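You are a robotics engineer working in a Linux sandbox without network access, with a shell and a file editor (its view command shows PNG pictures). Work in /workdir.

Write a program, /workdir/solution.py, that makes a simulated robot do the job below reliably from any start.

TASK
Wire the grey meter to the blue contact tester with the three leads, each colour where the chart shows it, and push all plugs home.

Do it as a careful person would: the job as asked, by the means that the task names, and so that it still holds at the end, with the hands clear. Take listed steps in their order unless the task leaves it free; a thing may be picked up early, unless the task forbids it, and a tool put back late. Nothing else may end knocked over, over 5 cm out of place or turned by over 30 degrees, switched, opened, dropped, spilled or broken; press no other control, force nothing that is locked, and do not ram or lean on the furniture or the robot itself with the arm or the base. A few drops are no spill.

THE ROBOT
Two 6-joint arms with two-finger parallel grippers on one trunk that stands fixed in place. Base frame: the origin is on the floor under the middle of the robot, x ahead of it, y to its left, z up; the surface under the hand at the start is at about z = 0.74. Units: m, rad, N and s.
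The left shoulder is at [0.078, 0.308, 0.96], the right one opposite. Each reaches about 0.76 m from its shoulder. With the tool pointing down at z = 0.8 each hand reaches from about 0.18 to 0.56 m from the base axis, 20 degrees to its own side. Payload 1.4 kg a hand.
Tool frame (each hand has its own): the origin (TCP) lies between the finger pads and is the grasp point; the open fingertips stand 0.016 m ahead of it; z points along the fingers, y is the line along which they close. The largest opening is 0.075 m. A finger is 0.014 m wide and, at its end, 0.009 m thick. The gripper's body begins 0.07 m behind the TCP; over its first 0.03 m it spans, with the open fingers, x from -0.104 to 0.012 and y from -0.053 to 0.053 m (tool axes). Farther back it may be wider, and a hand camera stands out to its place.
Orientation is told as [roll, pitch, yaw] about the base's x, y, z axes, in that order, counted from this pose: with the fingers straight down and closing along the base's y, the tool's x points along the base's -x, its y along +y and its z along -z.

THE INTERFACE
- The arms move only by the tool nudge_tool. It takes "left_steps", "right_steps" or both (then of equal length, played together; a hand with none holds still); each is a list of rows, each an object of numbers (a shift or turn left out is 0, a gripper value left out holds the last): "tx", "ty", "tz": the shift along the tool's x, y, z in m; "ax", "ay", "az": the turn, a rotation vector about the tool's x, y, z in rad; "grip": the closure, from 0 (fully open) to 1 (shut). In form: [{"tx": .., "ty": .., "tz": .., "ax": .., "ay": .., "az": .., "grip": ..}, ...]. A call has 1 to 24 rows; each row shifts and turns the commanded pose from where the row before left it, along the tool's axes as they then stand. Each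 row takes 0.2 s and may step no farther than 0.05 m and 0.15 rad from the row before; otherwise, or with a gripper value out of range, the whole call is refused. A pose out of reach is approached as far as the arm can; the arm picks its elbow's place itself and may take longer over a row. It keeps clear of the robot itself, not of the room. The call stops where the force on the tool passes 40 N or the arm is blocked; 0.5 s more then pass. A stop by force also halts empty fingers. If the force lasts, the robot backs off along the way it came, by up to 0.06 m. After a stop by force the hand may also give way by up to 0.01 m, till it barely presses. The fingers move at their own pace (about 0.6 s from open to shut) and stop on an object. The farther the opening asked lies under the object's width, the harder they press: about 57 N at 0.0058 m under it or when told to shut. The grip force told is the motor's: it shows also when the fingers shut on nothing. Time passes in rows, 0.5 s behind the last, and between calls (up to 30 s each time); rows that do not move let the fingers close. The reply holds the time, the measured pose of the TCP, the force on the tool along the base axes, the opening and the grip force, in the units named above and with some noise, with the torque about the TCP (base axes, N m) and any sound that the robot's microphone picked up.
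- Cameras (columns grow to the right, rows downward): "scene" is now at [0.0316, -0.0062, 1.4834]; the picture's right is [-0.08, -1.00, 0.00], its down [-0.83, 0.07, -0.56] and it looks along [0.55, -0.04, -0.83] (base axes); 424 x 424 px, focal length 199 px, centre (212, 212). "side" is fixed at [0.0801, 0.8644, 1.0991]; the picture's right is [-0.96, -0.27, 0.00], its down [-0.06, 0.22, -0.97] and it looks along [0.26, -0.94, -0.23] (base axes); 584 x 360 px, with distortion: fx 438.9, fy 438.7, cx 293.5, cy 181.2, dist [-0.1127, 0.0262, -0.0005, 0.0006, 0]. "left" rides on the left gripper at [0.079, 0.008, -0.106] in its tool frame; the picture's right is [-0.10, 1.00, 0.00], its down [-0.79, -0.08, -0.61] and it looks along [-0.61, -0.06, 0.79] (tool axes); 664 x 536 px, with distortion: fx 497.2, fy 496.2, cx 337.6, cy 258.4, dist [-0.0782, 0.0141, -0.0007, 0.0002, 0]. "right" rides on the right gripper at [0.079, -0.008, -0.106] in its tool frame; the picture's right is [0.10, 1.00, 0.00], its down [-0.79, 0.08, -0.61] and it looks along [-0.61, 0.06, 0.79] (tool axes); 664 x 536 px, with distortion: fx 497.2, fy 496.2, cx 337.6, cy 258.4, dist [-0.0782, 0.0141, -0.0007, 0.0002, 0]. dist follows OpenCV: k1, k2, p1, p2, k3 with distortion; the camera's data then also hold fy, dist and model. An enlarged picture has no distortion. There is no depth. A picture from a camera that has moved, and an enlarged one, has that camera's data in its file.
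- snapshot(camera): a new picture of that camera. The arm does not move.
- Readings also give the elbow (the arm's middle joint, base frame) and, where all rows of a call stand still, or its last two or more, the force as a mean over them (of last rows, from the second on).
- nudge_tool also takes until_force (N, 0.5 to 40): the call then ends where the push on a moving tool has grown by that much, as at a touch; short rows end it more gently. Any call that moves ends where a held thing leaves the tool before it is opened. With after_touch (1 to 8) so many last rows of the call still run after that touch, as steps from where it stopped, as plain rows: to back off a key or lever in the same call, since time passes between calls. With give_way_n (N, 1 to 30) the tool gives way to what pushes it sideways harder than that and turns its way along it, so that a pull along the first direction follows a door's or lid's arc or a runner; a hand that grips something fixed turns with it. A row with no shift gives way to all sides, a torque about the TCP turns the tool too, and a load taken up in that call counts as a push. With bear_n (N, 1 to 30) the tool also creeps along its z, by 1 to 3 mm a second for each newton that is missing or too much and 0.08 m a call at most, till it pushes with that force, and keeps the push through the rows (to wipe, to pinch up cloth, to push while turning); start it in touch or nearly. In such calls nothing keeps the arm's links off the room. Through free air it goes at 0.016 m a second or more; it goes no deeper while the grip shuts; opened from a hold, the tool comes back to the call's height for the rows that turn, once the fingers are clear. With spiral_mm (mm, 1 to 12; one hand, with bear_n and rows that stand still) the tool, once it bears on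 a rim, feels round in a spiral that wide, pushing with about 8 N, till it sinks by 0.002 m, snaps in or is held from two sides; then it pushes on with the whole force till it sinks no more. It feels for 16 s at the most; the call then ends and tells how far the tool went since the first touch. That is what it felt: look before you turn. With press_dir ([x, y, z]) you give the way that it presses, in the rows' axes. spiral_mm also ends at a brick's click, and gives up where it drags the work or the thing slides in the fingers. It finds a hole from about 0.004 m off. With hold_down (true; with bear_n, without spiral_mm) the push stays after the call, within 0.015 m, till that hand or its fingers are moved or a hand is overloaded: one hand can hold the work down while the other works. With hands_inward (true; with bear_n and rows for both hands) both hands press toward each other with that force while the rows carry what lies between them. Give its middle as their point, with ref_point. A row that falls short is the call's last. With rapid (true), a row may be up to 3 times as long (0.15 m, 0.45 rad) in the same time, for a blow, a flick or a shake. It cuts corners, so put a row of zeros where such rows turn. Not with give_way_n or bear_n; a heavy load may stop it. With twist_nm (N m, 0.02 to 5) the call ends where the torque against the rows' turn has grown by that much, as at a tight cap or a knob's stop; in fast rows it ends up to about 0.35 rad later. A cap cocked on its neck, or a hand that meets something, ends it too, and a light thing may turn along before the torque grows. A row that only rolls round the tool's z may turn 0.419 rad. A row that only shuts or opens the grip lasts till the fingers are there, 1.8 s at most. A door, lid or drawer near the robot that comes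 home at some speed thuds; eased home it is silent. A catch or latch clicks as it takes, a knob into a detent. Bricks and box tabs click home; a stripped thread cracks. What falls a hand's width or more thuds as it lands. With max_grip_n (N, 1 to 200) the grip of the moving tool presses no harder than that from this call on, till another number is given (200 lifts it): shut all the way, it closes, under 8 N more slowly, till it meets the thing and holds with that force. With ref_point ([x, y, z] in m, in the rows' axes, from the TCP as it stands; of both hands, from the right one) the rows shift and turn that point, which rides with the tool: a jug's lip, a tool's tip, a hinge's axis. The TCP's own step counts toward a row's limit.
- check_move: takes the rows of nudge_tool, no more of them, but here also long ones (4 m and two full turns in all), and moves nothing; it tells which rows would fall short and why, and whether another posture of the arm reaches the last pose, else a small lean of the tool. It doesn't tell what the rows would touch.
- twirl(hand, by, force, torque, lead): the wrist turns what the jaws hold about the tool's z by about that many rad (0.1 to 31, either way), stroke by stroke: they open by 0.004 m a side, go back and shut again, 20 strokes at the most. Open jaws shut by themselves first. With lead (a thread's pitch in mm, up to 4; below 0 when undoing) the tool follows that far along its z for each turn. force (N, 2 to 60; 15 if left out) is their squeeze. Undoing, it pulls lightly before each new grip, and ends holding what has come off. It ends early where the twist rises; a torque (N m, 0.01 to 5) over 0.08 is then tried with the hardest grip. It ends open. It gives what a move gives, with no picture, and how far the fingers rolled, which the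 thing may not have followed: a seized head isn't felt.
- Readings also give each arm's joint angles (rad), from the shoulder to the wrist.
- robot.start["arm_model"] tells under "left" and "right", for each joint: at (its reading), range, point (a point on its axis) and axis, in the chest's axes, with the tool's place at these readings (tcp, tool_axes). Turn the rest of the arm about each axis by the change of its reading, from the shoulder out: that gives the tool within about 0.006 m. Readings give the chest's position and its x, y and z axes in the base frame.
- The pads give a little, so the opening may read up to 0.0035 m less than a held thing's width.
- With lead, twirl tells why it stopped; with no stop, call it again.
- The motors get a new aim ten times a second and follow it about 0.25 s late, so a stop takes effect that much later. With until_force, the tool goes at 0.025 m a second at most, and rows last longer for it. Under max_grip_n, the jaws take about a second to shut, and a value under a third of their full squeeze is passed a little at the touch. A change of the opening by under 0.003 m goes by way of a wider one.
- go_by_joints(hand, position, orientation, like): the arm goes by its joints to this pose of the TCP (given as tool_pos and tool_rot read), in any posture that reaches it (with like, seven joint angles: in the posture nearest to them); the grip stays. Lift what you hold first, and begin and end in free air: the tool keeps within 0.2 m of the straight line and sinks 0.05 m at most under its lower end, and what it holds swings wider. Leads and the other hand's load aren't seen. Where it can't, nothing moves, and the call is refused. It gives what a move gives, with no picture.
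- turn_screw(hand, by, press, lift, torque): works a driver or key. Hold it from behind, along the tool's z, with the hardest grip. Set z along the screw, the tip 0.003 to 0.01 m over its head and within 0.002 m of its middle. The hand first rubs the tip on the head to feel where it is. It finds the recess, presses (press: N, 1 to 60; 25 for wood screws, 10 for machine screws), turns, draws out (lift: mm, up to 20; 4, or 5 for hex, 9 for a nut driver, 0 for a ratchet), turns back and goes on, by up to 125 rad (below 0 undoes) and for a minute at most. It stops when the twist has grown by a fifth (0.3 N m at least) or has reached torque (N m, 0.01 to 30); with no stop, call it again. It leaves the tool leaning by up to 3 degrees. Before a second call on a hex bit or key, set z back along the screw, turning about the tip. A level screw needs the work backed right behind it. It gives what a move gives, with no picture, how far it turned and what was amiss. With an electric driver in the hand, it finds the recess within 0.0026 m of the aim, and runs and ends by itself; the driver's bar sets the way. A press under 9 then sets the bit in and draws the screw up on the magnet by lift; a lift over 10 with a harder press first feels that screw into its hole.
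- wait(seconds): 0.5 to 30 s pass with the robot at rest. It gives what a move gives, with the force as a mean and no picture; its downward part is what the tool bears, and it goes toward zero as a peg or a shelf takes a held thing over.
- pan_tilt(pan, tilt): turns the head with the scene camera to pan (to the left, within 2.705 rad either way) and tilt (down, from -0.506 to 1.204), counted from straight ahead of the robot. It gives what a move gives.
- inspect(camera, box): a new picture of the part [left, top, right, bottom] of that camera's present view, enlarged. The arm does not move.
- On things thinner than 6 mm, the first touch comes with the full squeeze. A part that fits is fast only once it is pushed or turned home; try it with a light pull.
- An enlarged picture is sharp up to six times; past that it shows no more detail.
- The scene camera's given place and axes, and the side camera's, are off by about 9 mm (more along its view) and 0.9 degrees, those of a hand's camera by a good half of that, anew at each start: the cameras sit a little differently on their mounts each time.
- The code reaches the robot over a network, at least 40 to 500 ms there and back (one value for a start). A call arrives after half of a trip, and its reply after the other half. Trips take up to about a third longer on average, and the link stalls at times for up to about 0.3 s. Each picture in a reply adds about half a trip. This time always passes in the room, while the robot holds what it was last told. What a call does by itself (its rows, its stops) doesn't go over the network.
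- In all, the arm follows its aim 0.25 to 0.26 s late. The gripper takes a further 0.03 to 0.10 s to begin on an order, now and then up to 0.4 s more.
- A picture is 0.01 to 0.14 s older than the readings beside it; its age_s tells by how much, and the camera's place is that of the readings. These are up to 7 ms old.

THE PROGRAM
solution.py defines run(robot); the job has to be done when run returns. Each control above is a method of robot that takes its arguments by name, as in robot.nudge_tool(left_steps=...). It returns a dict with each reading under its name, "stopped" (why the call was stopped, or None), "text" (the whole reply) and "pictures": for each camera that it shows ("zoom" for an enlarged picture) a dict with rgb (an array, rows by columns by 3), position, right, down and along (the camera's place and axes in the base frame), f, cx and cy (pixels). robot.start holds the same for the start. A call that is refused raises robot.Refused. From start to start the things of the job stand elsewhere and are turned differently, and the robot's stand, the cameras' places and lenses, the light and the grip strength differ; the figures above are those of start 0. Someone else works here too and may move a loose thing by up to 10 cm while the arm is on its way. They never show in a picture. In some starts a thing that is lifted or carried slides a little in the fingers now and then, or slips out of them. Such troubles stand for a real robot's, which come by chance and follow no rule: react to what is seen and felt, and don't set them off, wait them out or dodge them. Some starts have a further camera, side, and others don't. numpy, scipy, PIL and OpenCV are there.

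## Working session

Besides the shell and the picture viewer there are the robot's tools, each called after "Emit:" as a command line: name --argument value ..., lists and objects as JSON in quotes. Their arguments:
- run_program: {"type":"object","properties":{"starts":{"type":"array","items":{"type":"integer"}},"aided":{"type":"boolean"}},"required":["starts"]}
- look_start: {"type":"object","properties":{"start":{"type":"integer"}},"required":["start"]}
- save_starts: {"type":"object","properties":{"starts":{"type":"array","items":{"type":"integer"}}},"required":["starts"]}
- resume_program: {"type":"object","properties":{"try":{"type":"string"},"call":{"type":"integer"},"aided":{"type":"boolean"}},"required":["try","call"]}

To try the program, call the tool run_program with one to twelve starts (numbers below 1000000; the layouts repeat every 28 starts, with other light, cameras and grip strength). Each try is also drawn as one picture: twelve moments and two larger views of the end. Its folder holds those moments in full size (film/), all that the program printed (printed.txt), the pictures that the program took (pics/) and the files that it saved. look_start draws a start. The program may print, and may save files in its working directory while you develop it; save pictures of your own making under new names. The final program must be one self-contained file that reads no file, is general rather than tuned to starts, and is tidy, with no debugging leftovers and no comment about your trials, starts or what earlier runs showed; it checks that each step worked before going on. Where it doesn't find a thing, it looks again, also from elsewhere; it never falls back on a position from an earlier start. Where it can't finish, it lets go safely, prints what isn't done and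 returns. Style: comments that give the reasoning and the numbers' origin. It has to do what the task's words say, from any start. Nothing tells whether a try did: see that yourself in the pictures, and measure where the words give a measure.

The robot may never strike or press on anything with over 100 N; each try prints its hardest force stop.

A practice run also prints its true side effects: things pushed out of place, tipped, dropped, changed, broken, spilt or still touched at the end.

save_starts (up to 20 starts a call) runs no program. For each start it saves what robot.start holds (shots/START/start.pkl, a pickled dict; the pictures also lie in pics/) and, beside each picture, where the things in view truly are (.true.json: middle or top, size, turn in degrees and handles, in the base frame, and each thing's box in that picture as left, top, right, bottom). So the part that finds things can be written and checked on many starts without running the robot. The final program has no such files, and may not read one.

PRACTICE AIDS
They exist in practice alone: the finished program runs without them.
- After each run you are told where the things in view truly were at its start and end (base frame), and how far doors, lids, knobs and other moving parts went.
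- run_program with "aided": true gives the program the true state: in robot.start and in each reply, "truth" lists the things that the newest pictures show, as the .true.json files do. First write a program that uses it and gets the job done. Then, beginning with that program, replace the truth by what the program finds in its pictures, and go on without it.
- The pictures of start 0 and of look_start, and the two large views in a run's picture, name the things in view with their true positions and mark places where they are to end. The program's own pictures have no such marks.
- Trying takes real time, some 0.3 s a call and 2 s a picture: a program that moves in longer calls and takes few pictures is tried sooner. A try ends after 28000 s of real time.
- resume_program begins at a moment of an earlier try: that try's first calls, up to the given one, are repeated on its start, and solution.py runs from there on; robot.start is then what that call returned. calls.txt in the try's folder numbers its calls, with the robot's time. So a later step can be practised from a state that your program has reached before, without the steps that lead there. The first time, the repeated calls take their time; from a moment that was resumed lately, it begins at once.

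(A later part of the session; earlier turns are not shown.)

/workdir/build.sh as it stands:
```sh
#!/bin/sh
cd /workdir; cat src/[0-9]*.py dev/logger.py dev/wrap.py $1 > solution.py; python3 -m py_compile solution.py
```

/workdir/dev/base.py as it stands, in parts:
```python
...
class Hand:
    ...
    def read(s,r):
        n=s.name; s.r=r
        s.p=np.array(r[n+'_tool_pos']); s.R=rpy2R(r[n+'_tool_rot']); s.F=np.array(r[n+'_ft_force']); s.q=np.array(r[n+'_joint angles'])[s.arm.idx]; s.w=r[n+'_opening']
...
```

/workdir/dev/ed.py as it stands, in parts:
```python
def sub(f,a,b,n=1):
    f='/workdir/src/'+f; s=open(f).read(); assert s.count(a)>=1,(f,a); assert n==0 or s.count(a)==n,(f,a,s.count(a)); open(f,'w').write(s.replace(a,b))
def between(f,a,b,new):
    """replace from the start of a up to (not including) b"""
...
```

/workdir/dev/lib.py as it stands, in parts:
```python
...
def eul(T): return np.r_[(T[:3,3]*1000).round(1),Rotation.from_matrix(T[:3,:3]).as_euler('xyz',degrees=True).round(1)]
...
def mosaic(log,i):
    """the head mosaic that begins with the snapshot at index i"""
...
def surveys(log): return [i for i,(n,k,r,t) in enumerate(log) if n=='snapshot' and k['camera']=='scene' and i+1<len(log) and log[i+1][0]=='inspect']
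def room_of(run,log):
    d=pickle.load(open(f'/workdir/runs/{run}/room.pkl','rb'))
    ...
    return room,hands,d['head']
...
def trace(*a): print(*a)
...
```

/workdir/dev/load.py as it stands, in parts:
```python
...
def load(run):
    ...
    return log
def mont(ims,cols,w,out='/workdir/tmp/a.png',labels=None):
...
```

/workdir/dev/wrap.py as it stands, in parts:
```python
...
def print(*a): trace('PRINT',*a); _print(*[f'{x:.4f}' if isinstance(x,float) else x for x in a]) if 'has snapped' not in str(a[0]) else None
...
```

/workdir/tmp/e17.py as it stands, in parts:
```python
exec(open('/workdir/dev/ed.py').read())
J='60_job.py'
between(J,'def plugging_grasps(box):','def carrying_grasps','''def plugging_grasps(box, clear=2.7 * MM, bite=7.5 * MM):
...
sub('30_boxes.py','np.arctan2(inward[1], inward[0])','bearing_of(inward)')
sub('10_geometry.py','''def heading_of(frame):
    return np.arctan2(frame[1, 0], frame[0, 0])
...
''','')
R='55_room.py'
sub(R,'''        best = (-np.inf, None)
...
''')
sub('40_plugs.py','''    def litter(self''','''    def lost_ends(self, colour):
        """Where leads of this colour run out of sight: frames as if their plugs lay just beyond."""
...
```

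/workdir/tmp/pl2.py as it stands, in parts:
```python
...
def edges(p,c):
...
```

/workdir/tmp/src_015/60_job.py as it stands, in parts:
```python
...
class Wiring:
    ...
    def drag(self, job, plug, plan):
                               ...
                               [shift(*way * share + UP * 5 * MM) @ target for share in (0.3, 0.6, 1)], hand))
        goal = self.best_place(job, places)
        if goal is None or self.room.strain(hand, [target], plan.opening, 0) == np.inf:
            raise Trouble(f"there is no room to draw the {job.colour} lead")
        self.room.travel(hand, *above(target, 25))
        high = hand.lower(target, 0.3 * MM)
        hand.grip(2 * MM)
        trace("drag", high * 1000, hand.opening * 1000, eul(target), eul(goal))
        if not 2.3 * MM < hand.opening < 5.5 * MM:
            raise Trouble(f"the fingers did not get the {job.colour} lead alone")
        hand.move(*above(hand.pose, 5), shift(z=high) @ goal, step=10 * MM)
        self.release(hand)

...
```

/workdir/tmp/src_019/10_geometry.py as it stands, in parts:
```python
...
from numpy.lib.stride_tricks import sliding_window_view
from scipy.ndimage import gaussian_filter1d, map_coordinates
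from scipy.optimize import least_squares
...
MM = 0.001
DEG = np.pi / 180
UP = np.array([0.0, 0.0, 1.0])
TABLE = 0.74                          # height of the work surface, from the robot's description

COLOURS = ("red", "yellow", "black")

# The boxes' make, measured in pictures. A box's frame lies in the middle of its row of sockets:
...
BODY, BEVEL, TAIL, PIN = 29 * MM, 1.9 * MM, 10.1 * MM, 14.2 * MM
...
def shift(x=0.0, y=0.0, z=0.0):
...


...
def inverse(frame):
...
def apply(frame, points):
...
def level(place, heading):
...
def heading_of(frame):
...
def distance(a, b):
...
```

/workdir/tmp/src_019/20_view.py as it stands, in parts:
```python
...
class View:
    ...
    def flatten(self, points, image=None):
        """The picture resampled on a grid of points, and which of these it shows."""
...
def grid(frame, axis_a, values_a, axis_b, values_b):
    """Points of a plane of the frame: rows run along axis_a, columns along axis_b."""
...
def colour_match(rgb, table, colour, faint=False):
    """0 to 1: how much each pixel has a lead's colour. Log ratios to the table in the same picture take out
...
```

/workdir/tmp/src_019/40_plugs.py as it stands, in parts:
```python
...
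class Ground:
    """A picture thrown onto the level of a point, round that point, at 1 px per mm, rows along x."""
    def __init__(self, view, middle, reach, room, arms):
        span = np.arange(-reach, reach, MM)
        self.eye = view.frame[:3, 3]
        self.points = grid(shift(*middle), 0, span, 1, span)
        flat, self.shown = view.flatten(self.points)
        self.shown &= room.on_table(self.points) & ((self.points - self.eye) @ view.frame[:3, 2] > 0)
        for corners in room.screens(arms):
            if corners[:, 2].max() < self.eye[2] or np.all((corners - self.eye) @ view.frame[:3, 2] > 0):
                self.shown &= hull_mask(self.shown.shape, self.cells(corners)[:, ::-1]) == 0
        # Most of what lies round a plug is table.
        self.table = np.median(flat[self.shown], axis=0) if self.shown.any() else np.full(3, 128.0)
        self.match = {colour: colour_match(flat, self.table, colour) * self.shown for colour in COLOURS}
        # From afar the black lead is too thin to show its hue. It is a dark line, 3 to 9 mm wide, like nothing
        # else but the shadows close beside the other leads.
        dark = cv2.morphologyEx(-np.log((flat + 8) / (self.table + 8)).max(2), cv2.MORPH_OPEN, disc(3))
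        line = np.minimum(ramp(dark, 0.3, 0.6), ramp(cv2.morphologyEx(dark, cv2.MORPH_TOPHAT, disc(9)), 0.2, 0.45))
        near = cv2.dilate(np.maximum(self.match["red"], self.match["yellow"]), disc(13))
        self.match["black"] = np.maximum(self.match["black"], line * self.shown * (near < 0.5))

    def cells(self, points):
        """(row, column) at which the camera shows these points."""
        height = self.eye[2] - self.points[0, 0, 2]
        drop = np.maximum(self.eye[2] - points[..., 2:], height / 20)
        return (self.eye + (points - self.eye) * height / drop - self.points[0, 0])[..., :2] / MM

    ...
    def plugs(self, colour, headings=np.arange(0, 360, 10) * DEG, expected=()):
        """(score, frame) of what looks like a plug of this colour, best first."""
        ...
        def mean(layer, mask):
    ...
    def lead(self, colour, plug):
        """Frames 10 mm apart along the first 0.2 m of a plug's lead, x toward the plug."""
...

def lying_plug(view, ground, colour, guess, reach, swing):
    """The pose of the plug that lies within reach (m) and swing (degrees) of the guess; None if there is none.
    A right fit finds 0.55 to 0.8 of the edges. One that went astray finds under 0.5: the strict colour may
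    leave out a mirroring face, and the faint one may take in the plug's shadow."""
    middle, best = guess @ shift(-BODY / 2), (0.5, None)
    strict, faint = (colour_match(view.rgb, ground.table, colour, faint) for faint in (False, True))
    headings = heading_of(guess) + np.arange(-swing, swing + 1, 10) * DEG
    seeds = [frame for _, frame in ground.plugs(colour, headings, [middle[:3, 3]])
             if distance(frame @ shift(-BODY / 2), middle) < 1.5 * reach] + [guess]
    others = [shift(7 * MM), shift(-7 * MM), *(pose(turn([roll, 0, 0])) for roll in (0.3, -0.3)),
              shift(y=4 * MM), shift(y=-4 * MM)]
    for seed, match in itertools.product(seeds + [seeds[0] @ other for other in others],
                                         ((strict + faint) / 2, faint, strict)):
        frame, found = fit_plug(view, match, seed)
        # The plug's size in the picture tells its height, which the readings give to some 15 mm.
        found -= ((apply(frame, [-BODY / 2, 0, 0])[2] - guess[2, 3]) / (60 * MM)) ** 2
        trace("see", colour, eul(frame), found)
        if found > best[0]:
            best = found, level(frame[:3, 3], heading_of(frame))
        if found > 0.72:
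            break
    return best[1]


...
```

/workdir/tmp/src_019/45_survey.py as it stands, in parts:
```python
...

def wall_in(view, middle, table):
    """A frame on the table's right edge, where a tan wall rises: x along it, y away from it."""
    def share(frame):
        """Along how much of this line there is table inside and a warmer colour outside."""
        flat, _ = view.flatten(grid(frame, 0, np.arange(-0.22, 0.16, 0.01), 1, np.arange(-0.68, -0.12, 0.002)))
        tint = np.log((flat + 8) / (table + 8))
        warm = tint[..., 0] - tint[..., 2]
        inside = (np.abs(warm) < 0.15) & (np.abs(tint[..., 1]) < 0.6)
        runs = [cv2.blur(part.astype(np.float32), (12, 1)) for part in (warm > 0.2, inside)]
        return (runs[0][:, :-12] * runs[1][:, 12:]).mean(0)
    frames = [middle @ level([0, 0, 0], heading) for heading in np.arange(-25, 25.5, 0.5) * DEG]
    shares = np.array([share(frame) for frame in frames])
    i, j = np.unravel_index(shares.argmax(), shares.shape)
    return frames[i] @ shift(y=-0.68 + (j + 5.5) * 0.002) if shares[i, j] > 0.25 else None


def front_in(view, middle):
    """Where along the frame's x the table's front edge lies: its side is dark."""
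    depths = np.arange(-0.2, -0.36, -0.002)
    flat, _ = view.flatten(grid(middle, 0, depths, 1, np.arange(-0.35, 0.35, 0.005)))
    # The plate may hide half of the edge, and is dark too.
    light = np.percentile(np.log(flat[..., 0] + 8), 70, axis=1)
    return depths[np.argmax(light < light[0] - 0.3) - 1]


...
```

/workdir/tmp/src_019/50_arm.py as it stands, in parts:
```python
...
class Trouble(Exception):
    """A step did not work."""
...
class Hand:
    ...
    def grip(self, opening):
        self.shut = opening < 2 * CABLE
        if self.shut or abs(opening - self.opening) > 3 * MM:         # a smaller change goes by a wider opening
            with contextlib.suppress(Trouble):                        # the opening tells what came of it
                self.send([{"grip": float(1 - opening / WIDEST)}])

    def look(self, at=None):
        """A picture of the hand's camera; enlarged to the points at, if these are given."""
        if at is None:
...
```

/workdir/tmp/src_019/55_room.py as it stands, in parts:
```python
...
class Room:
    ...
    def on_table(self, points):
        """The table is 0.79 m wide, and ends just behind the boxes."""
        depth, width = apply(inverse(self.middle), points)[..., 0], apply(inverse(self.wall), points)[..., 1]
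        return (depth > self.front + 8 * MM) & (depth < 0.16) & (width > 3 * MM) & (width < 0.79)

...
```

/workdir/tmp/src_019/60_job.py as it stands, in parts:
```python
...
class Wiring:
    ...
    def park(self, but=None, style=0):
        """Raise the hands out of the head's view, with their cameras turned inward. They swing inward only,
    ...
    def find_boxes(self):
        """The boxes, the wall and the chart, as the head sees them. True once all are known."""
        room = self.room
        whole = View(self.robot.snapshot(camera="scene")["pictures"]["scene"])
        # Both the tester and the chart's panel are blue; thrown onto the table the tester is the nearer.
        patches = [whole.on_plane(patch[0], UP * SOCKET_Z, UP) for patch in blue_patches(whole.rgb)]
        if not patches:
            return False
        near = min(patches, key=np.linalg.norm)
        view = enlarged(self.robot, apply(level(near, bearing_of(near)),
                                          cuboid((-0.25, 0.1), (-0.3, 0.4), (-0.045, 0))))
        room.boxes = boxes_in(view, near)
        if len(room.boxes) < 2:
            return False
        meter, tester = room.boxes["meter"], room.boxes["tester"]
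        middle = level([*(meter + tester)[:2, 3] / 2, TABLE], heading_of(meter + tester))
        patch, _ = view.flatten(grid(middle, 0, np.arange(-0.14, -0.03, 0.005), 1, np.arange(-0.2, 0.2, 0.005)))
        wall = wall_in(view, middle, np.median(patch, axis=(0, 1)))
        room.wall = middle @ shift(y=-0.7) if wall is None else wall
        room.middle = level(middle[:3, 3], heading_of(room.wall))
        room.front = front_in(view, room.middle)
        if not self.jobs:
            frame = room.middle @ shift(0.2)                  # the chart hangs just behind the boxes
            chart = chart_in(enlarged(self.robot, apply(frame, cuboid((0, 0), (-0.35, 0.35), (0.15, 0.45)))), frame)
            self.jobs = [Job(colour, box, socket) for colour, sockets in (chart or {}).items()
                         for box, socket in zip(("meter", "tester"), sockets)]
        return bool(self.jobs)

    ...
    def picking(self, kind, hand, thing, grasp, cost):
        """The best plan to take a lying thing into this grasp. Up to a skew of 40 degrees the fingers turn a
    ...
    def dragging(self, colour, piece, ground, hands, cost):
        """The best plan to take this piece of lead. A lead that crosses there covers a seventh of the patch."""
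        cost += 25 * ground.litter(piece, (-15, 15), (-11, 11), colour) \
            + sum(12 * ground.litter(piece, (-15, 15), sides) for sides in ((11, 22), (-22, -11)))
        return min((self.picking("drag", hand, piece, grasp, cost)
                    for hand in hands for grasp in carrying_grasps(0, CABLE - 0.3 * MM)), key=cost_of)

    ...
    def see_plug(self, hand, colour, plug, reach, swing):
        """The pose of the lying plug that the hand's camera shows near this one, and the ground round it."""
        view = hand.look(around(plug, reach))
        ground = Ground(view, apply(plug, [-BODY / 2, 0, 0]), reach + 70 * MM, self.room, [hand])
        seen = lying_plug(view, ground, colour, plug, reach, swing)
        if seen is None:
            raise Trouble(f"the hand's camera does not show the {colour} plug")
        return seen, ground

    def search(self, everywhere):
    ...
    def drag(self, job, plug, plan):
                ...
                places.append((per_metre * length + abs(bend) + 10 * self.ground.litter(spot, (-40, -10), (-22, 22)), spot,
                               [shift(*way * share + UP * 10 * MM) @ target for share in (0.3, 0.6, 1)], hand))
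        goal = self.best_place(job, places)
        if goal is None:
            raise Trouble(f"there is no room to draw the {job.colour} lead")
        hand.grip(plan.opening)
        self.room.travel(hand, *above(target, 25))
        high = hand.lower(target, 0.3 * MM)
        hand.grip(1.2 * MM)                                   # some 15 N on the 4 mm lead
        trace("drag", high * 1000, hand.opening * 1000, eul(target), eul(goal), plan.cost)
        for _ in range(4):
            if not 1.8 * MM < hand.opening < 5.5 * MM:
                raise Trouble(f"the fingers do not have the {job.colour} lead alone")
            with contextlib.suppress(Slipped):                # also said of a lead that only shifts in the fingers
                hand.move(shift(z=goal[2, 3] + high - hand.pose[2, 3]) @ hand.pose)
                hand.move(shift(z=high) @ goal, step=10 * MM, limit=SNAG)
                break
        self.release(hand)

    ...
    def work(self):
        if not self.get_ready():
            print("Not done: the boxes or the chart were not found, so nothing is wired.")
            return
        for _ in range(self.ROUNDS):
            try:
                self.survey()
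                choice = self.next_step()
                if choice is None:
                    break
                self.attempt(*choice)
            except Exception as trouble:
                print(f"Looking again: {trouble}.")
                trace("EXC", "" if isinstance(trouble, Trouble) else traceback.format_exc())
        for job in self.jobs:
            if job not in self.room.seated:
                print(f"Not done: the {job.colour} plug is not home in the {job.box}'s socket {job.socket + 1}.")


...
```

```bash
cd /workdir; cat > tmp/w1.py <<'E'
exec(open('/workdir/dev/lib.py').read())
ims=[];lab=[]
for run in ['020_start32','020_start103','020_start60','020_start104']:
    log=load(run); room,hands,head=room_of(run,log)
    v=mosaic(log,surveys(log)[0])
    ims.append(v.rgb); lab.append(run)
    flat,_=v.flatten(grid(room.middle,0,np.arange(0.3,-0.35,-0.002),1,np.arange(0.6,-0.7,-0.002)))
    ims.append(flat); lab.append('flat')
mont(ims,4,450,labels=lab)
E
python3 tmp/w1.py
```

```text
(no output)
```

View /workdir/tmp/a.png

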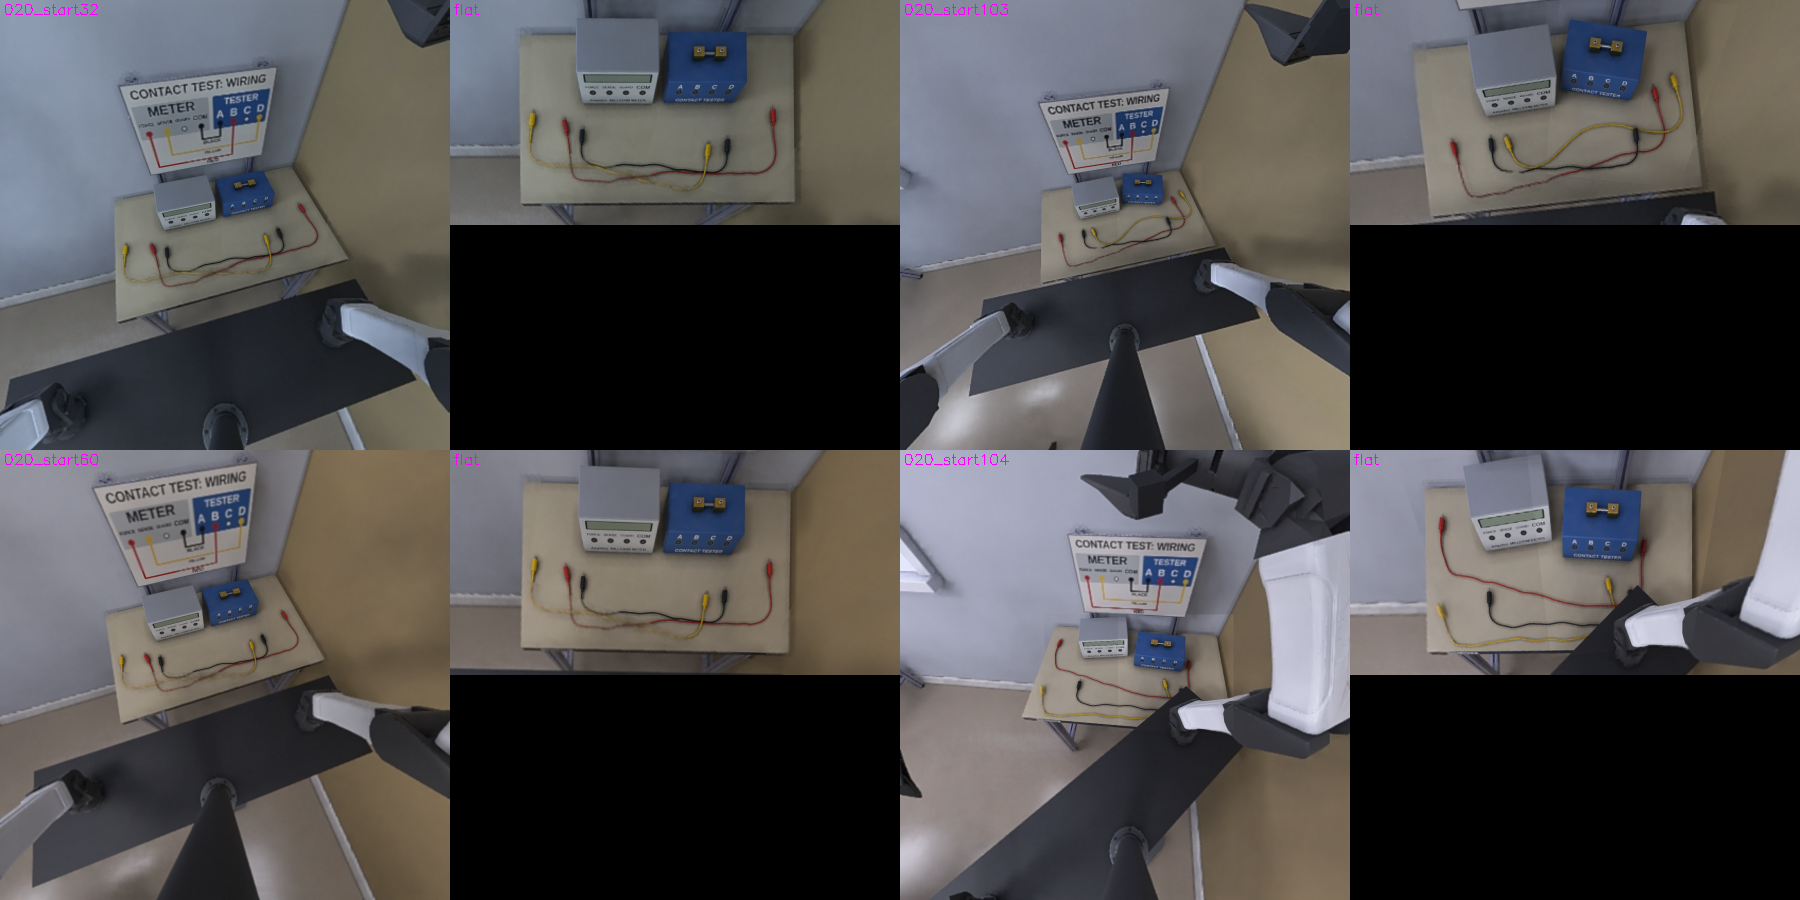

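```bash
cd /workdir; python3 - <<'E'
exec(open('/workdir/dev/ed.py').read())
between('45_survey.py','def wall_in','def front_in','''def wall_in(view, middle):
    """A frame on the table's right edge, where a wall rises: x along it, y away from it. None if the table's
    two sides do not show: they are straight steps in colour, TABLE_WIDTH apart to within 30 mm."""
    widths, apart = np.arange(-0.56, 0.56, 0.002), int(TABLE_WIDTH / 0.002)

    def steps(frame):
        flat, _ = view.flatten(grid(frame, 0, np.arange(-0.22, 0.16, 0.01), 1, widths))
        tint = cv2.blur(np.log(flat + 8), (3, 1))
        # Clipped, so that a faint step along the whole line counts more than a plug that lies on it.
        step = np.linalg.norm(np.clip(tint[:, 6:] - tint[:, :-6], -0.25, 0.25).mean(0), axis=1)
        return np.sqrt(step[:-apart] * maximum_filter1d(step, 31)[apart:])
    frames = [middle @ level([0, 0, 0], heading) for heading in np.arange(-25, 25.5, 0.5) * DEG]
    scores = np.array([steps(frame) for frame in frames])
    i, j = np.unravel_index(scores.argmax(), scores.shape)
    trace("wall", scores[i, j], widths[j + 3])
    return frames[i] @ shift(y=widths[j + 3]) if scores[i, j] > 0.1 else None


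''')
sub('10_geometry.py','gaussian_filter1d, map_coordinates','gaussian_filter1d, map_coordinates, maximum_filter1d')
sub('10_geometry.py','''robot's description

COLOURS''','''robot's description
TABLE_WIDTH = 0.79                    # measured in pictures

COLOURS''')
E
cat > tmp/w2.py <<'E'
exec(open('/workdir/dev/lib.py').read())
import os
ims=[];lab=[]
for run in sorted(os.path.basename(f) for f in glob.glob('/workdir/runs/020_*')):
    log=load(run); room,hands,head=room_of(run,log)
    v=mosaic(log,surveys(log)[0])
    meter, tester = room.boxes["meter"], room.boxes["tester"]
    middle = level([*(meter + tester)[:2, 3] / 2, TABLE], heading_of(meter + tester))
    w=wall_in(v,middle); m=level(middle[:3,3],heading_of(w))
    print(run,eul(w)[5],eul(room.wall)[5],eul(inverse(m)@w)[1],eul(inverse(room.middle)@room.wall)[1],front_in(v,m))
    flat,_=v.flatten(grid(w,0,np.arange(0.3,-0.35,-0.002),1,np.arange(0.9,-0.1,-0.002)))
    flat[::4,450]=(255,0,255); flat[::4,55]=(255,0,255); flat[int((0.3-front_in(v,m))/.002),::4]=(255,0,255)
    ims.append(flat); lab.append(run)
mont(ims,4,500,labels=lab)
E
python3 tmp/w2.py
```

```text
wall 0.32112136 -0.3919999999999999
020_start101 0.7 0.2 -392.0 -391.0 -0.2840000000000001
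wall 0.27551496 -0.3799999999999999
020_start102 1.0 -1.0 -380.0 -381.0 -0.2820000000000001
wall 0.36012426 -0.3879999999999999
020_start103 -0.6 -7.1 -388.0 -700.0 -0.2820000000000001
wall 0.24785982 -0.3879999999999999
020_start104 -45.1 -46.1 -388.0 -387.0 -0.2760000000000001
wall 0.25912157 -0.3939999999999999
020_start105 0.2 -0.3 -394.0 -393.0 -0.26000000000000006
wall 0.32817107 -0.3759999999999999
020_start106 -0.4 -0.4 -376.0 -377.0 -0.26600000000000007
wall 0.2704723 -0.3859999999999999
020_start107 -0.2 0.3 -386.0 -385.0 -0.2720000000000001
wall 0.3061683 -0.3799999999999999
020_start108 -45.0 -45.0 -380.0 -387.0 -0.26600000000000007
wall 0.3656614 -0.3819999999999999
020_start116 1.2 0.7 -382.0 -383.0 -0.2740000000000001
wall 0.37503344 -0.3939999999999999
020_start32 0.4 -0.6 -394.0 -700.0 -0.2860000000000001
wall 0.39130974 -0.3799999999999999
020_start60 1.3 1.3 -380.0 -381.0 -0.2800000000000001
wall 0.35710433 -0.3859999999999999
020_start88 0.7 -0.3 -386.0 -387.0 -0.2780000000000001
```

View /workdir/tmp/a.png

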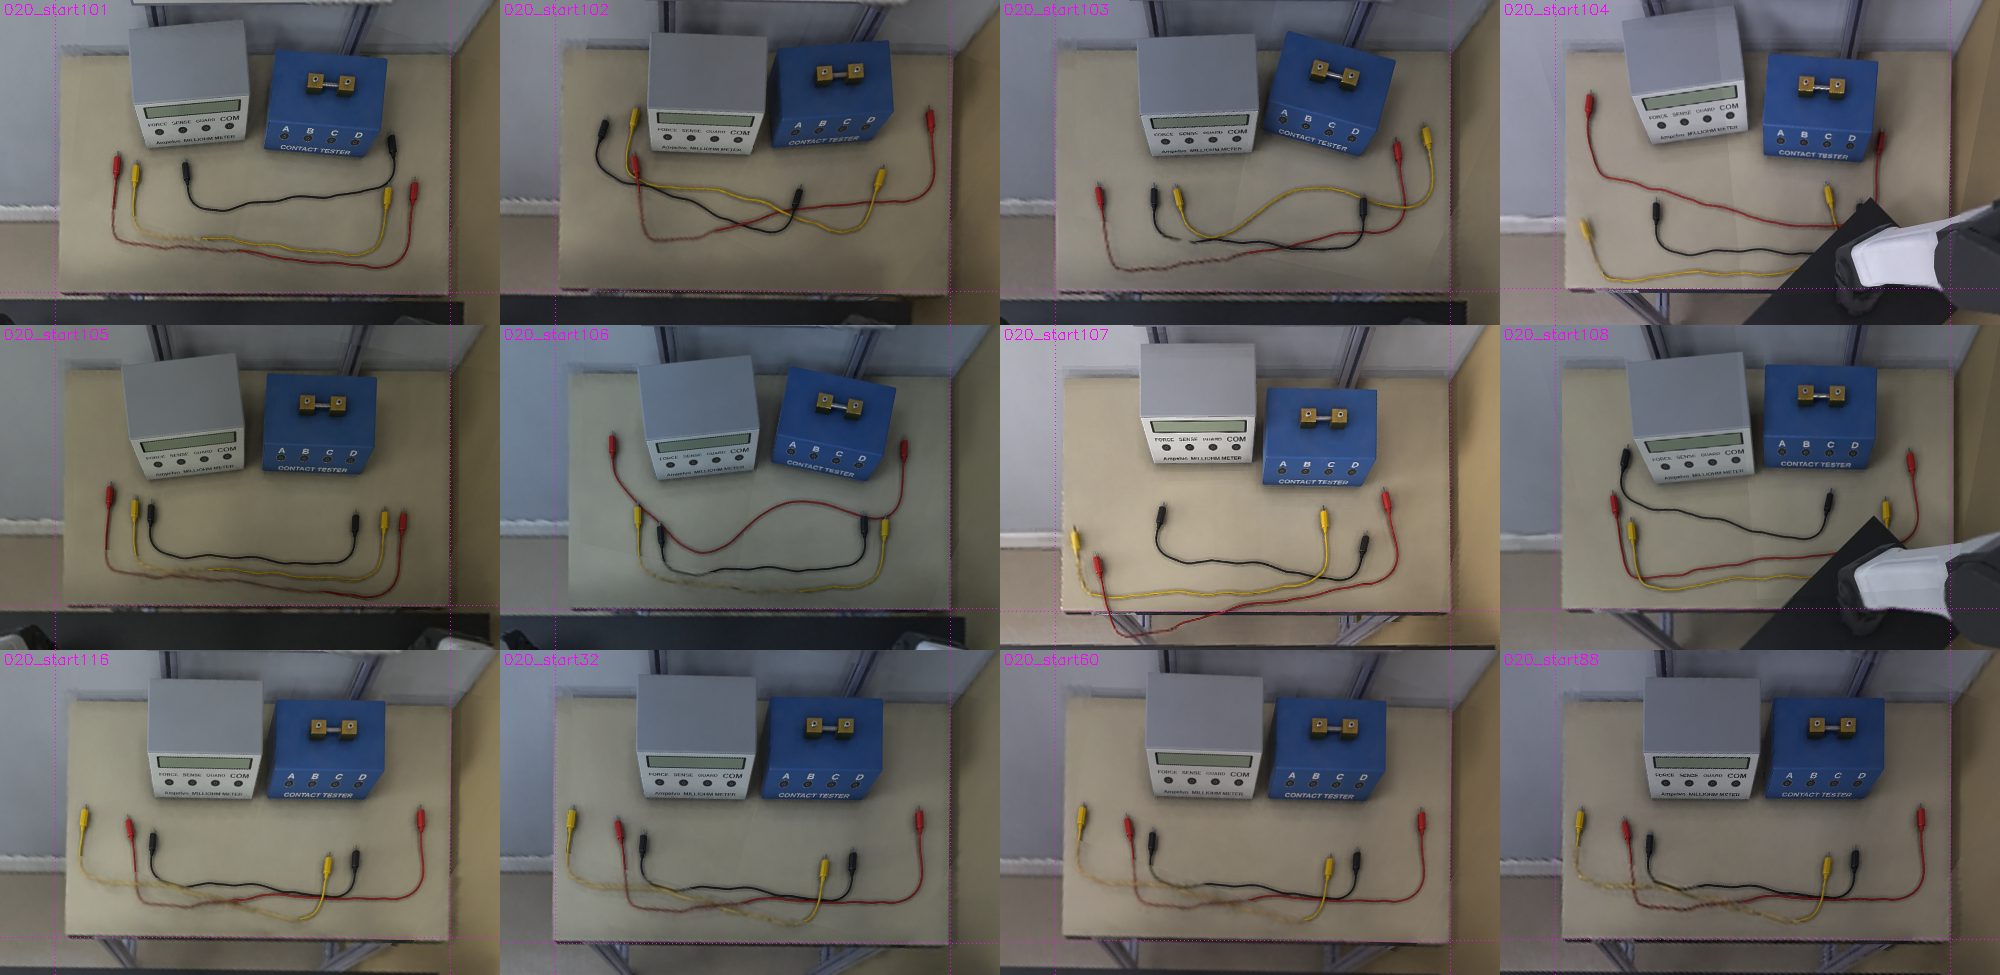

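```bash
cd /workdir; python3 tmp/t.py 019_start83 355 425 seated,see | cut -c1-200; echo; grep -h "held" runs/019_*/trace.txt | sed 's/np.float[0-9]*(\([^)]*\))/\1/g' | awk '{print $(NF-1)}' | sort -n | awk '{a[NR]=$1} END{print NR; for(i=0;i<=20;i++) printf "%s ", a[1+int(i*(NR-1)/20)]; print ""}'
```

```text
[367] loose [(black, 0.85, 393, 230, -20)]
[367] JOB (black, meter, 3) left [393.1 230.3 746.7 0. 0. -20. ] plug 1.11
[374] plan plug 0.89 0.00 [-34.2 0. 9.6 180. 45. 180. ] slide 0.00 0.00 0.00
[376] STOP stopped in row 2 (left hand): the force on the tool changed by as much as was asked; the commanded pose now lies on the rows line, as far along as the tool got [-1.9 -0.4 2.7]
[380] grip 4.85 11.90 [-0.8 0.2 0. ]
[382] held [-30.4 -0.1 10.5 47.1] slide 1.25 2.16 0.00
[386] face [-7.5 -6.3 -2. -1.3 0.5 -0.1]
[387] held [-26.5 0.4 10.1 47.8] slide 2.00 3.20 0.00
[387] line 0.00 0.00
[389] face [0.1 0.6 0.4 -0. 0. 0.1]
[389] line 0.00 0.00
[392] held [-30.3 -0.6 3.8 53.2] slide 1.25 0.73 0.00
[393] face [-0. -0.5 0.5 0. 0. -0.1]
[393] line 0.00 0.00
[395] pushes 4: from [-12.5 -0.8 4. ] to [-9. 0.8 -0.3] F 3.50 [-7.2 0.3 5.9]
[399] face [-0.3 2.4 0.6 -0.4 -0.1 0.1]
[399] seek [-8.8 -1.5 -1.4] [0, 0, 0, -2, 0, 2, 0]
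[400] pushes 7: from [-8.3 -0.9 -0.5] to [-5.4 1.4 0.7] F 14.00 [-18.7 2.5 4. ]
[407] relax [-9.1 -1.2 -5.9] [-3.5 1. 1.4]
[408] held [-29.8 0.5 10.4 56.8] slide 1.75 3.44 0.00
[410] PRINT Trying again: the meters face is not in sight.
[410] EXC

140
-0.02 1.70 3.40 4.60 5.59 6.04 6.58 7.44 7.66 8.00 8.87 9.48 9.85 10.33 11.27 11.56 12.55 13.33 14.47 16.24 19.42 
```

```bash
cd /workdir; python3 - <<'E'
exec(open('/workdir/dev/ed.py').read())
sub('10_geometry.py','TABLE_WIDTH = 0.79 ','TABLE_WIDTH = 0.78 ')
sub('55_room.py','"""The table is 0.79 m wide, and ends just behind the boxes."""','"""The table ends just behind the boxes."""')
sub('55_room.py','(width < 0.79)','(width < TABLE_WIDTH + 10 * MM)')
between('60_job.py','        patch, _ = view.flatten(grid(middle, 0, np.arange(-0.14','        room.middle = level(middle[:3, 3], heading_of(room.wall))','''        wall = wall_in(view, middle)
        if wall is None:
            return False
        room.wall = wall
''')
sub('60_job.py','''        hand.grip(1.2 * MM)                                   # some 15 N on the 4 mm lead
''','''        hand.grip(2 * MM)                                     # a harder grip squeezes the 4 mm lead out
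''')
sub('60_job.py','1.8 * MM < hand.opening < 5.5 * MM','2.3 * MM < hand.opening < 5.5 * MM')
sub('60_job.py','''        """The best plan to take this piece of lead. A lead that crosses there covers a seventh of the patch."""''',
'''        """The best plan to take this piece of lead. A lead that crosses there covers a seventh of the patch.
        Fingers that lean far hold it only with a corner."""''')
sub('60_job.py','self.picking("drag", hand, piece, grasp, cost)','self.picking("drag", hand, piece, grasp, cost + grasp[0, 2] ** 2)')
between('60_job.py','        ground = Ground(view, apply(plug, [-BODY / 2, 0, 0]), reach + 70','        if seen is None:\n            raise Trouble(f"the hand\'s camera does not show','''        # From one posture to the next the readings shift by up to 12 mm in height.
        grounds = [Ground(view, apply(plug, [-BODY / 2, 0, up * MM]), reach + 70 * MM, self.room, [hand])
                   for up in (0, 9, -9)]
        seen = lying_plug(view, grounds, colour, plug, reach, swing)
''')
sub('60_job.py','        return seen, ground\n','        return seen, grounds[0]\n')
between('40_plugs.py','def lying_plug','    others = [shift(7','''def lying_plug(view, grounds, colour, guess, reach, swing):
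    """The pose of the plug that lies within reach (m) and swing (degrees) of the guess, near the level of one of
    the grounds; None if there is none. A right fit finds 0.55 to 0.8 of the edges. One that went astray finds under
    0.5: the strict colour may leave out a mirroring face, and the faint one may take in the plug's shadow."""
    middle, best = guess @ shift(-BODY / 2), (0.5, None)
    strict, faint = (colour_match(view.rgb, grounds[0].table, colour, faint) for faint in (False, True))
    headings = heading_of(guess) + np.arange(-swing, swing + 1, 10) * DEG
    likely = [plug for ground in grounds for plug in ground.plugs(colour, headings, [ground.middle])]
    seeds = [frame for _, frame in sorted(likely, key=lambda plug: -plug[0])
             if distance(frame @ shift(-BODY / 2), middle) < 1.5 * reach] + [guess]
''')
sub('40_plugs.py','        self.eye = view.frame[:3, 3]\n','        self.eye, self.middle = view.frame[:3, 3], middle\n')
sub('40_plugs.py','height = self.eye[2] - self.points[0, 0, 2]','height = self.eye[2] - self.middle[2]')
sub('60_job.py','''        for job in self.jobs:
            if job not in self.room.seated:
                print(f"Not done''','''        with contextlib.suppress(Trouble):
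            self.park()
        for job in self.jobs:
            if job not in self.room.seated:
                print(f"Not done''')
E
sed -n '/def find_boxes/,/return bool/p' src/60_job.py; ./build.sh
```

```text
    def find_boxes(self):
        """The boxes, the wall and the chart, as the head sees them. True once all are known."""
        room = self.room
        whole = View(self.robot.snapshot(camera="scene")["pictures"]["scene"])
        # Both the tester and the chart's panel are blue; thrown onto the table the tester is the nearer.
        patches = [whole.on_plane(patch[0], UP * SOCKET_Z, UP) for patch in blue_patches(whole.rgb)]
        if not patches:
            return False
        near = min(patches, key=np.linalg.norm)
        view = enlarged(self.robot, apply(level(near, bearing_of(near)),
                                          cuboid((-0.25, 0.1), (-0.3, 0.4), (-0.045, 0))))
        room.boxes = boxes_in(view, near)
        if len(room.boxes) < 2:
            return False
        meter, tester = room.boxes["meter"], room.boxes["tester"]
        middle = level([*(meter + tester)[:2, 3] / 2, TABLE], heading_of(meter + tester))
        wall = wall_in(view, middle)
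        if wall is None:
            return False
        room.wall = wall
        room.middle = level(middle[:3, 3], heading_of(room.wall))
        room.front = front_in(view, room.middle)
        if not self.jobs:
            frame = room.middle @ shift(0.2)                  # the chart hangs just behind the boxes
            chart = chart_in(enlarged(self.robot, apply(frame, cuboid((0, 0), (-0.35, 0.35), (0.15, 0.45)))), frame)
            self.jobs = [Job(colour, box, socket) for colour, sockets in (chart or {}).items()
                         for box, socket in zip(("meter", "tester"), sockets)]
        return bool(self.jobs)
```

Emit:
run_program --starts '[83,92,94,32,39,40,41,43]' --aided true

```text
start 83: the program ran to its end; ended at 941 s after 415 calls; force stops 0; side effects: none; picture: runs/021_start83/film.png
truly, at the start (base frame, m): black test lead middle [0.263, 0.071, 0.742]; black plug middle [0.272, 0.286, 0.747], turned -74.0 degrees; black plug middle [0.396, -0.105, 0.747], turned -75.0 degrees; yellow test lead middle [0.275, -0.048, 0.743]; yellow plug middle [0.362, 0.217, 0.747], turned -82.0 degrees; yellow plug middle [0.392, -0.282, 0.747], turned -83.0 degrees; red test lead middle [0.436, -0.086, 0.742]; red plug middle [0.502, 0.218, 0.747], turned -84.0 degrees; red plug middle [0.561, -0.369, 0.747], turned -84.0 degrees; blue contact tester middle [0.551, -0.152, 0.789], turned -88.0 degrees; grey meter middle [0.562, 0.069, 0.798], turned -90.0 degrees
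truly, at the end (base frame, m): black test lead middle [0.352, 0.009, 0.764]; black plug middle [0.482, 0.003, 0.787], turned -90.0 degrees; black plug middle [0.468, -0.089, 0.787], turned -87.0 degrees; yellow test lead middle [0.321, -0.056, 0.758]; yellow plug middle [0.483, 0.091, 0.787], turned -90.0 degrees; yellow plug middle [0.474, -0.221, 0.787], turned -87.0 degrees; red test lead middle [0.397, -0.05, 0.757]; red plug middle [0.482, 0.135, 0.787], turned -90.0 degrees; red plug middle [0.471, -0.133, 0.787], turned -87.0 degrees
seated 6 cpu 331

start 92: the program ran to its end; ended at 883 s after 470 calls; force stops 0; side effects: none; picture: runs/021_start92/film.png
truly, at the start (base frame, m): black test lead middle [0.461, 0.191, 0.745]; black plug middle [0.326, 0.369, 0.747], turned -31.0 degrees; black plug middle [0.679, 0.16, 0.747], turned -31.0 degrees; yellow test lead middle [0.438, 0.178, 0.742]; yellow plug middle [0.301, 0.411, 0.747], turned -37.0 degrees; yellow plug middle [0.699, 0.109, 0.747], turned -37.0 degrees; red test lead middle [0.317, 0.234, 0.743]; red plug middle [0.21, 0.538, 0.747], turned -47.0 degrees; red plug middle [0.615, 0.109, 0.747], turned -46.0 degrees; grey meter middle [0.426, 0.465, 0.798], turned -37.0 degrees; blue contact tester middle [0.594, 0.298, 0.789], turned -47.0 degrees
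truly, at the end (base frame, m): black test lead middle [0.372, 0.218, 0.762]; black plug middle [0.431, 0.361, 0.787], turned -37.0 degrees; black plug middle [0.491, 0.293, 0.787], turned -47.0 degrees; yellow test lead middle [0.393, 0.179, 0.756]; yellow plug middle [0.36, 0.414, 0.787], turned -37.0 degrees; yellow plug middle [0.58, 0.196, 0.787], turned -47.0 degrees; red test lead middle [0.302, 0.215, 0.748]; red plug middle [0.325, 0.441, 0.787], turned -37.0 degrees; red plug middle [0.521, 0.261, 0.787], turned -47.0 degrees
Trying again: another lead lies between the fingers with the red plug.
seated 6 cpu 279

start 94: the program ran to its end; ended at 681 s after 335 calls; force stops 0; side effects: none; picture: runs/021_start94/film.png
truly, at the start (base frame, m): black test lead middle [0.349, -0.114, 0.743]; black plug middle [0.454, 0.077, 0.747], turned -99.0 degrees; black plug middle [0.391, -0.328, 0.747], turned -99.0 degrees; yellow test lead middle [0.478, -0.124, 0.742]; yellow plug middle [0.592, 0.121, 0.747], turned -93.0 degrees; yellow plug middle [0.57, -0.379, 0.747], turned -93.0 degrees; red test lead middle [0.291, -0.082, 0.742]; red plug middle [0.418, 0.215, 0.747], turned -89.0 degrees; red plug middle [0.426, -0.375, 0.747], turned -89.0 degrees; blue contact tester middle [0.587, -0.252, 0.789], turned -91.0 degrees
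truly, at the end (base frame, m): black test lead middle [0.371, -0.113, 0.764]; black plug middle [0.505, -0.101, 0.787], turned -90.0 degrees; black plug middle [0.509, -0.184, 0.787], turned -91.0 degrees; yellow test lead middle [0.414, -0.124, 0.758]; yellow plug middle [0.504, -0.013, 0.787], turned -90.0 degrees; yellow plug middle [0.506, -0.316, 0.787], turned -91.0 degrees; red test lead middle [0.304, -0.075, 0.746]; red plug middle [0.504, 0.031, 0.787], turned -90.0 degrees; red plug middle [0.509, -0.228, 0.787], turned -91.0 degrees
seated 6 cpu 225

start 32: the program ran to its end; ended at 688 s after 381 calls; force stops 0; side effects: none; picture: runs/021_start32/film.png
truly, at the start (base frame, m): black test lead middle [0.36, -0.126, 0.743]; black plug middle [0.444, 0.074, 0.747], turned -94.0 degrees; black plug middle [0.415, -0.336, 0.747], turned -93.0 degrees; yellow test lead middle [0.347, -0.018, 0.743]; yellow plug middle [0.49, 0.212, 0.747], turned -97.0 degrees; yellow plug middle [0.4, -0.28, 0.747], turned -98.0 degrees; red test lead middle [0.352, -0.184, 0.743]; red plug middle [0.47, 0.121, 0.747], turned -79.0 degrees; red plug middle [0.498, -0.466, 0.747], turned -87.0 degrees; blue contact tester middle [0.6, -0.255, 0.789], turned -90.0 degrees; grey meter middle [0.599, -0.027, 0.798], turned -90.0 degrees
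truly, at the end (base frame, m): black test lead middle [0.402, -0.096, 0.768]; black plug middle [0.518, -0.092, 0.787], turned -91.0 degrees; black plug middle [0.521, -0.189, 0.787], turned -90.0 degrees; yellow test lead middle [0.397, -0.105, 0.759]; yellow plug middle [0.52, -0.004, 0.787], turned -91.0 degrees; yellow plug middle [0.521, -0.321, 0.787], turned -90.0 degrees; red test lead middle [0.366, -0.157, 0.754]; red plug middle [0.52, 0.039, 0.787], turned -91.0 degrees; red plug middle [0.52, -0.233, 0.787], turned -90.0 degrees
seated 6 cpu 218

start 39: the program ran to its end; ended at 620 s after 328 calls; force stops 0; side effects: none; picture: runs/021_start39/film.png
truly, at the start (base frame, m): black test lead middle [0.377, -0.023, 0.743]; black plug middle [0.464, 0.177, 0.747], turned -94.0 degrees; black plug middle [0.438, -0.232, 0.747], turned -94.0 degrees; yellow test lead middle [0.311, -0.064, 0.744]; yellow plug middle [0.371, 0.192, 0.747], turned -79.0 degrees; yellow plug middle [0.459, -0.3, 0.747], turned -84.0 degrees; red test lead middle [0.319, -0.046, 0.742]; red plug middle [0.445, 0.253, 0.747], turned -89.0 degrees; red plug middle [0.459, -0.337, 0.747], turned -89.0 degrees; blue contact tester middle [0.582, -0.164, 0.789], turned -88.0 degrees; grey meter middle [0.603, 0.071, 0.798], turned -84.0 degrees
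truly, at the end (base frame, m): black test lead middle [0.385, -0.017, 0.763]; black plug middle [0.531, -0.003, 0.787], turned -84.0 degrees; black plug middle [0.501, -0.101, 0.787], turned -88.0 degrees; yellow test lead middle [0.355, -0.064, 0.757]; yellow plug middle [0.521, 0.085, 0.787], turned -84.0 degrees; yellow plug middle [0.504, -0.233, 0.787], turned -88.0 degrees; red test lead middle [0.351, -0.033, 0.754]; red plug middle [0.517, 0.129, 0.787], turned -84.0 degrees; red plug middle [0.501, -0.145, 0.787], turned -88.0 degrees
seated 6 cpu 196

start 40: the program ran to its end; ended at 1239 s after 614 calls; force stops 0; side effects: none; picture: runs/021_start40/film.png
truly, at the start (base frame, m): black test lead middle [0.327, -0.088, 0.744]; black plug middle [0.415, 0.114, 0.747], turned -92.0 degrees; black plug middle [0.389, -0.295, 0.747], turned -91.0 degrees; yellow test lead middle [0.323, -0.097, 0.743]; yellow plug middle [0.432, 0.152, 0.747], turned -90.0 degrees; yellow plug middle [0.429, -0.345, 0.747], turned -91.0 degrees; red test lead middle [0.351, -0.103, 0.743]; red plug middle [0.5, 0.184, 0.747], turned -91.0 degrees; red plug middle [0.465, -0.405, 0.747], turned -96.0 degrees; blue contact tester middle [0.597, -0.189, 0.789], turned -91.0 degrees
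truly, at the end (base frame, m): black test lead middle [0.388, -0.114, 0.763]; black plug middle [0.528, -0.04, 0.787], turned -79.0 degrees; yellow test lead middle [0.365, -0.101, 0.755]; yellow plug middle [0.511, 0.046, 0.787], turned -79.0 degrees; yellow plug middle [0.516, -0.253, 0.786], turned -91.0 degrees; red test lead middle [0.357, -0.116, 0.748]; red plug middle [0.503, 0.09, 0.787], turned -80.0 degrees; red plug middle [0.465, -0.405, 0.747], turned -95.0 degrees
Trying again: the fingers have no room at the red plug.
Trying again: the hand finds no place to take the red lead.
Trying again: the hand finds no place to take the red lead.
Trying again: the fingers have no room at the red plug.
Trying again: the hand finds no place to take the red lead.
Trying again: the hand finds no place to take the red lead.
Trying again: the hand finds no place to take the red lead.
Trying again: the fingers have no room at the red plug.
Trying again: the hand finds no place to take the red lead.
Trying again: the hand finds no place to take the red lead.
Trying again: the hand finds no place to take the red lead.
Trying again: the fingers have no room at the red plug.
Trying again: the hand finds no place to take the red lead.
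Trying again: the hand finds no place to take the red lead.
Trying again: the hand finds no place to take the red lead.
Trying again: the fingers have no room at the red plug.
Trying again: the hand finds no place to take the red lead.
Trying again: the hand finds no place to take the red lead.
Trying again: the hand finds no place to take the red lead.
Trying again: the fingers have no room at the red plug.
Trying again: the hand finds no place to take the red lead.
Trying again: the hand finds no place to take the red lead.
Trying again: the hand finds no place to take the red lead.
Trying again: the hand finds no place to take the red lead.
Trying again: the fingers have no room at the red plug.
Trying again: the hand finds no place to take the red lead.
Trying again: the hand finds no place to take the red lead.
Trying again: the hand finds no place to take the red lead.
Trying again: the fingers have no room at the red plug.
Trying again: the hand finds no place to take the red lead.
Trying again: the hand finds no place to take the red lead.
Not done: the red plug is not home in the tester's socket 2.
seated 5 cpu 405

start 41: the program ran to its end; ended at 691 s after 391 calls; force stops 0; side effects: none; picture: runs/021_start41/film.png
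truly, at the start (base frame, m): black test lead middle [0.293, -0.041, 0.745]; black plug middle [0.334, 0.165, 0.747], turned -86.0 degrees; black plug middle [0.379, -0.243, 0.747], turned -88.0 degrees; yellow test lead middle [0.306, 0.064, 0.743]; yellow plug middle [0.45, 0.293, 0.747], turned -100.0 degrees; yellow plug middle [0.365, -0.198, 0.747], turned -102.0 degrees; red test lead middle [0.346, -0.073, 0.746]; red plug middle [0.437, 0.234, 0.747], turned -79.0 degrees; blue contact tester middle [0.551, -0.155, 0.789], turned -82.0 degrees; grey meter middle [0.557, 0.08, 0.798], turned -83.0 degrees
truly, at the end (base frame, m): black test lead middle [0.36, -0.079, 0.761]; black plug middle [0.486, 0.005, 0.787], turned -84.0 degrees; black plug middle [0.465, -0.101, 0.787], turned -82.0 degrees; yellow test lead middle [0.33, -0.05, 0.756]; yellow plug middle [0.476, 0.092, 0.786], turned -83.0 degrees; yellow plug middle [0.482, -0.231, 0.787], turned -83.0 degrees; red test lead middle [0.267, -0.033, 0.748]; red plug middle [0.471, 0.136, 0.787], turned -83.0 degrees; red plug middle [0.47, -0.144, 0.787], turned -83.0 degrees
seated 6 cpu 223

start 43: the program ran to its end; ended at 729 s after 417 calls; force stops 0; side effects: none; picture: runs/021_start43/film.png
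truly, at the start (base frame, m): black test lead middle [0.33, -0.095, 0.743]; black plug middle [0.419, 0.105, 0.747], turned -93.0 degrees; black plug middle [0.387, -0.304, 0.747], turned -94.0 degrees; yellow test lead middle [0.247, -0.009, 0.743]; yellow plug middle [0.307, 0.255, 0.747], turned -80.0 degrees; yellow plug middle [0.39, -0.239, 0.747], turned -81.0 degrees; red test lead middle [0.368, -0.069, 0.742]; red plug middle [0.489, 0.23, 0.747], turned -88.0 degrees; red plug middle [0.509, -0.36, 0.747], turned -88.0 degrees; blue contact tester middle [0.533, -0.211, 0.789], turned -98.0 degrees; grey meter middle [0.551, 0.023, 0.798], turned -92.0 degrees
truly, at the end (base frame, m): black test lead middle [0.344, -0.132, 0.763]; black plug middle [0.469, -0.04, 0.787], turned -92.0 degrees; black plug middle [0.464, -0.135, 0.787], turned -98.0 degrees; yellow test lead middle [0.303, -0.077, 0.755]; yellow plug middle [0.472, 0.048, 0.787], turned -92.0 degrees; yellow plug middle [0.445, -0.266, 0.787], turned -98.0 degrees; red test lead middle [0.341, -0.043, 0.755]; red plug middle [0.474, 0.092, 0.787], turned -93.0 degrees; red plug middle [0.458, -0.179, 0.787], turned -98.0 degrees
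Trying again: another lead lies between the fingers with the yellow plug.
seated 6 cpu 232
```

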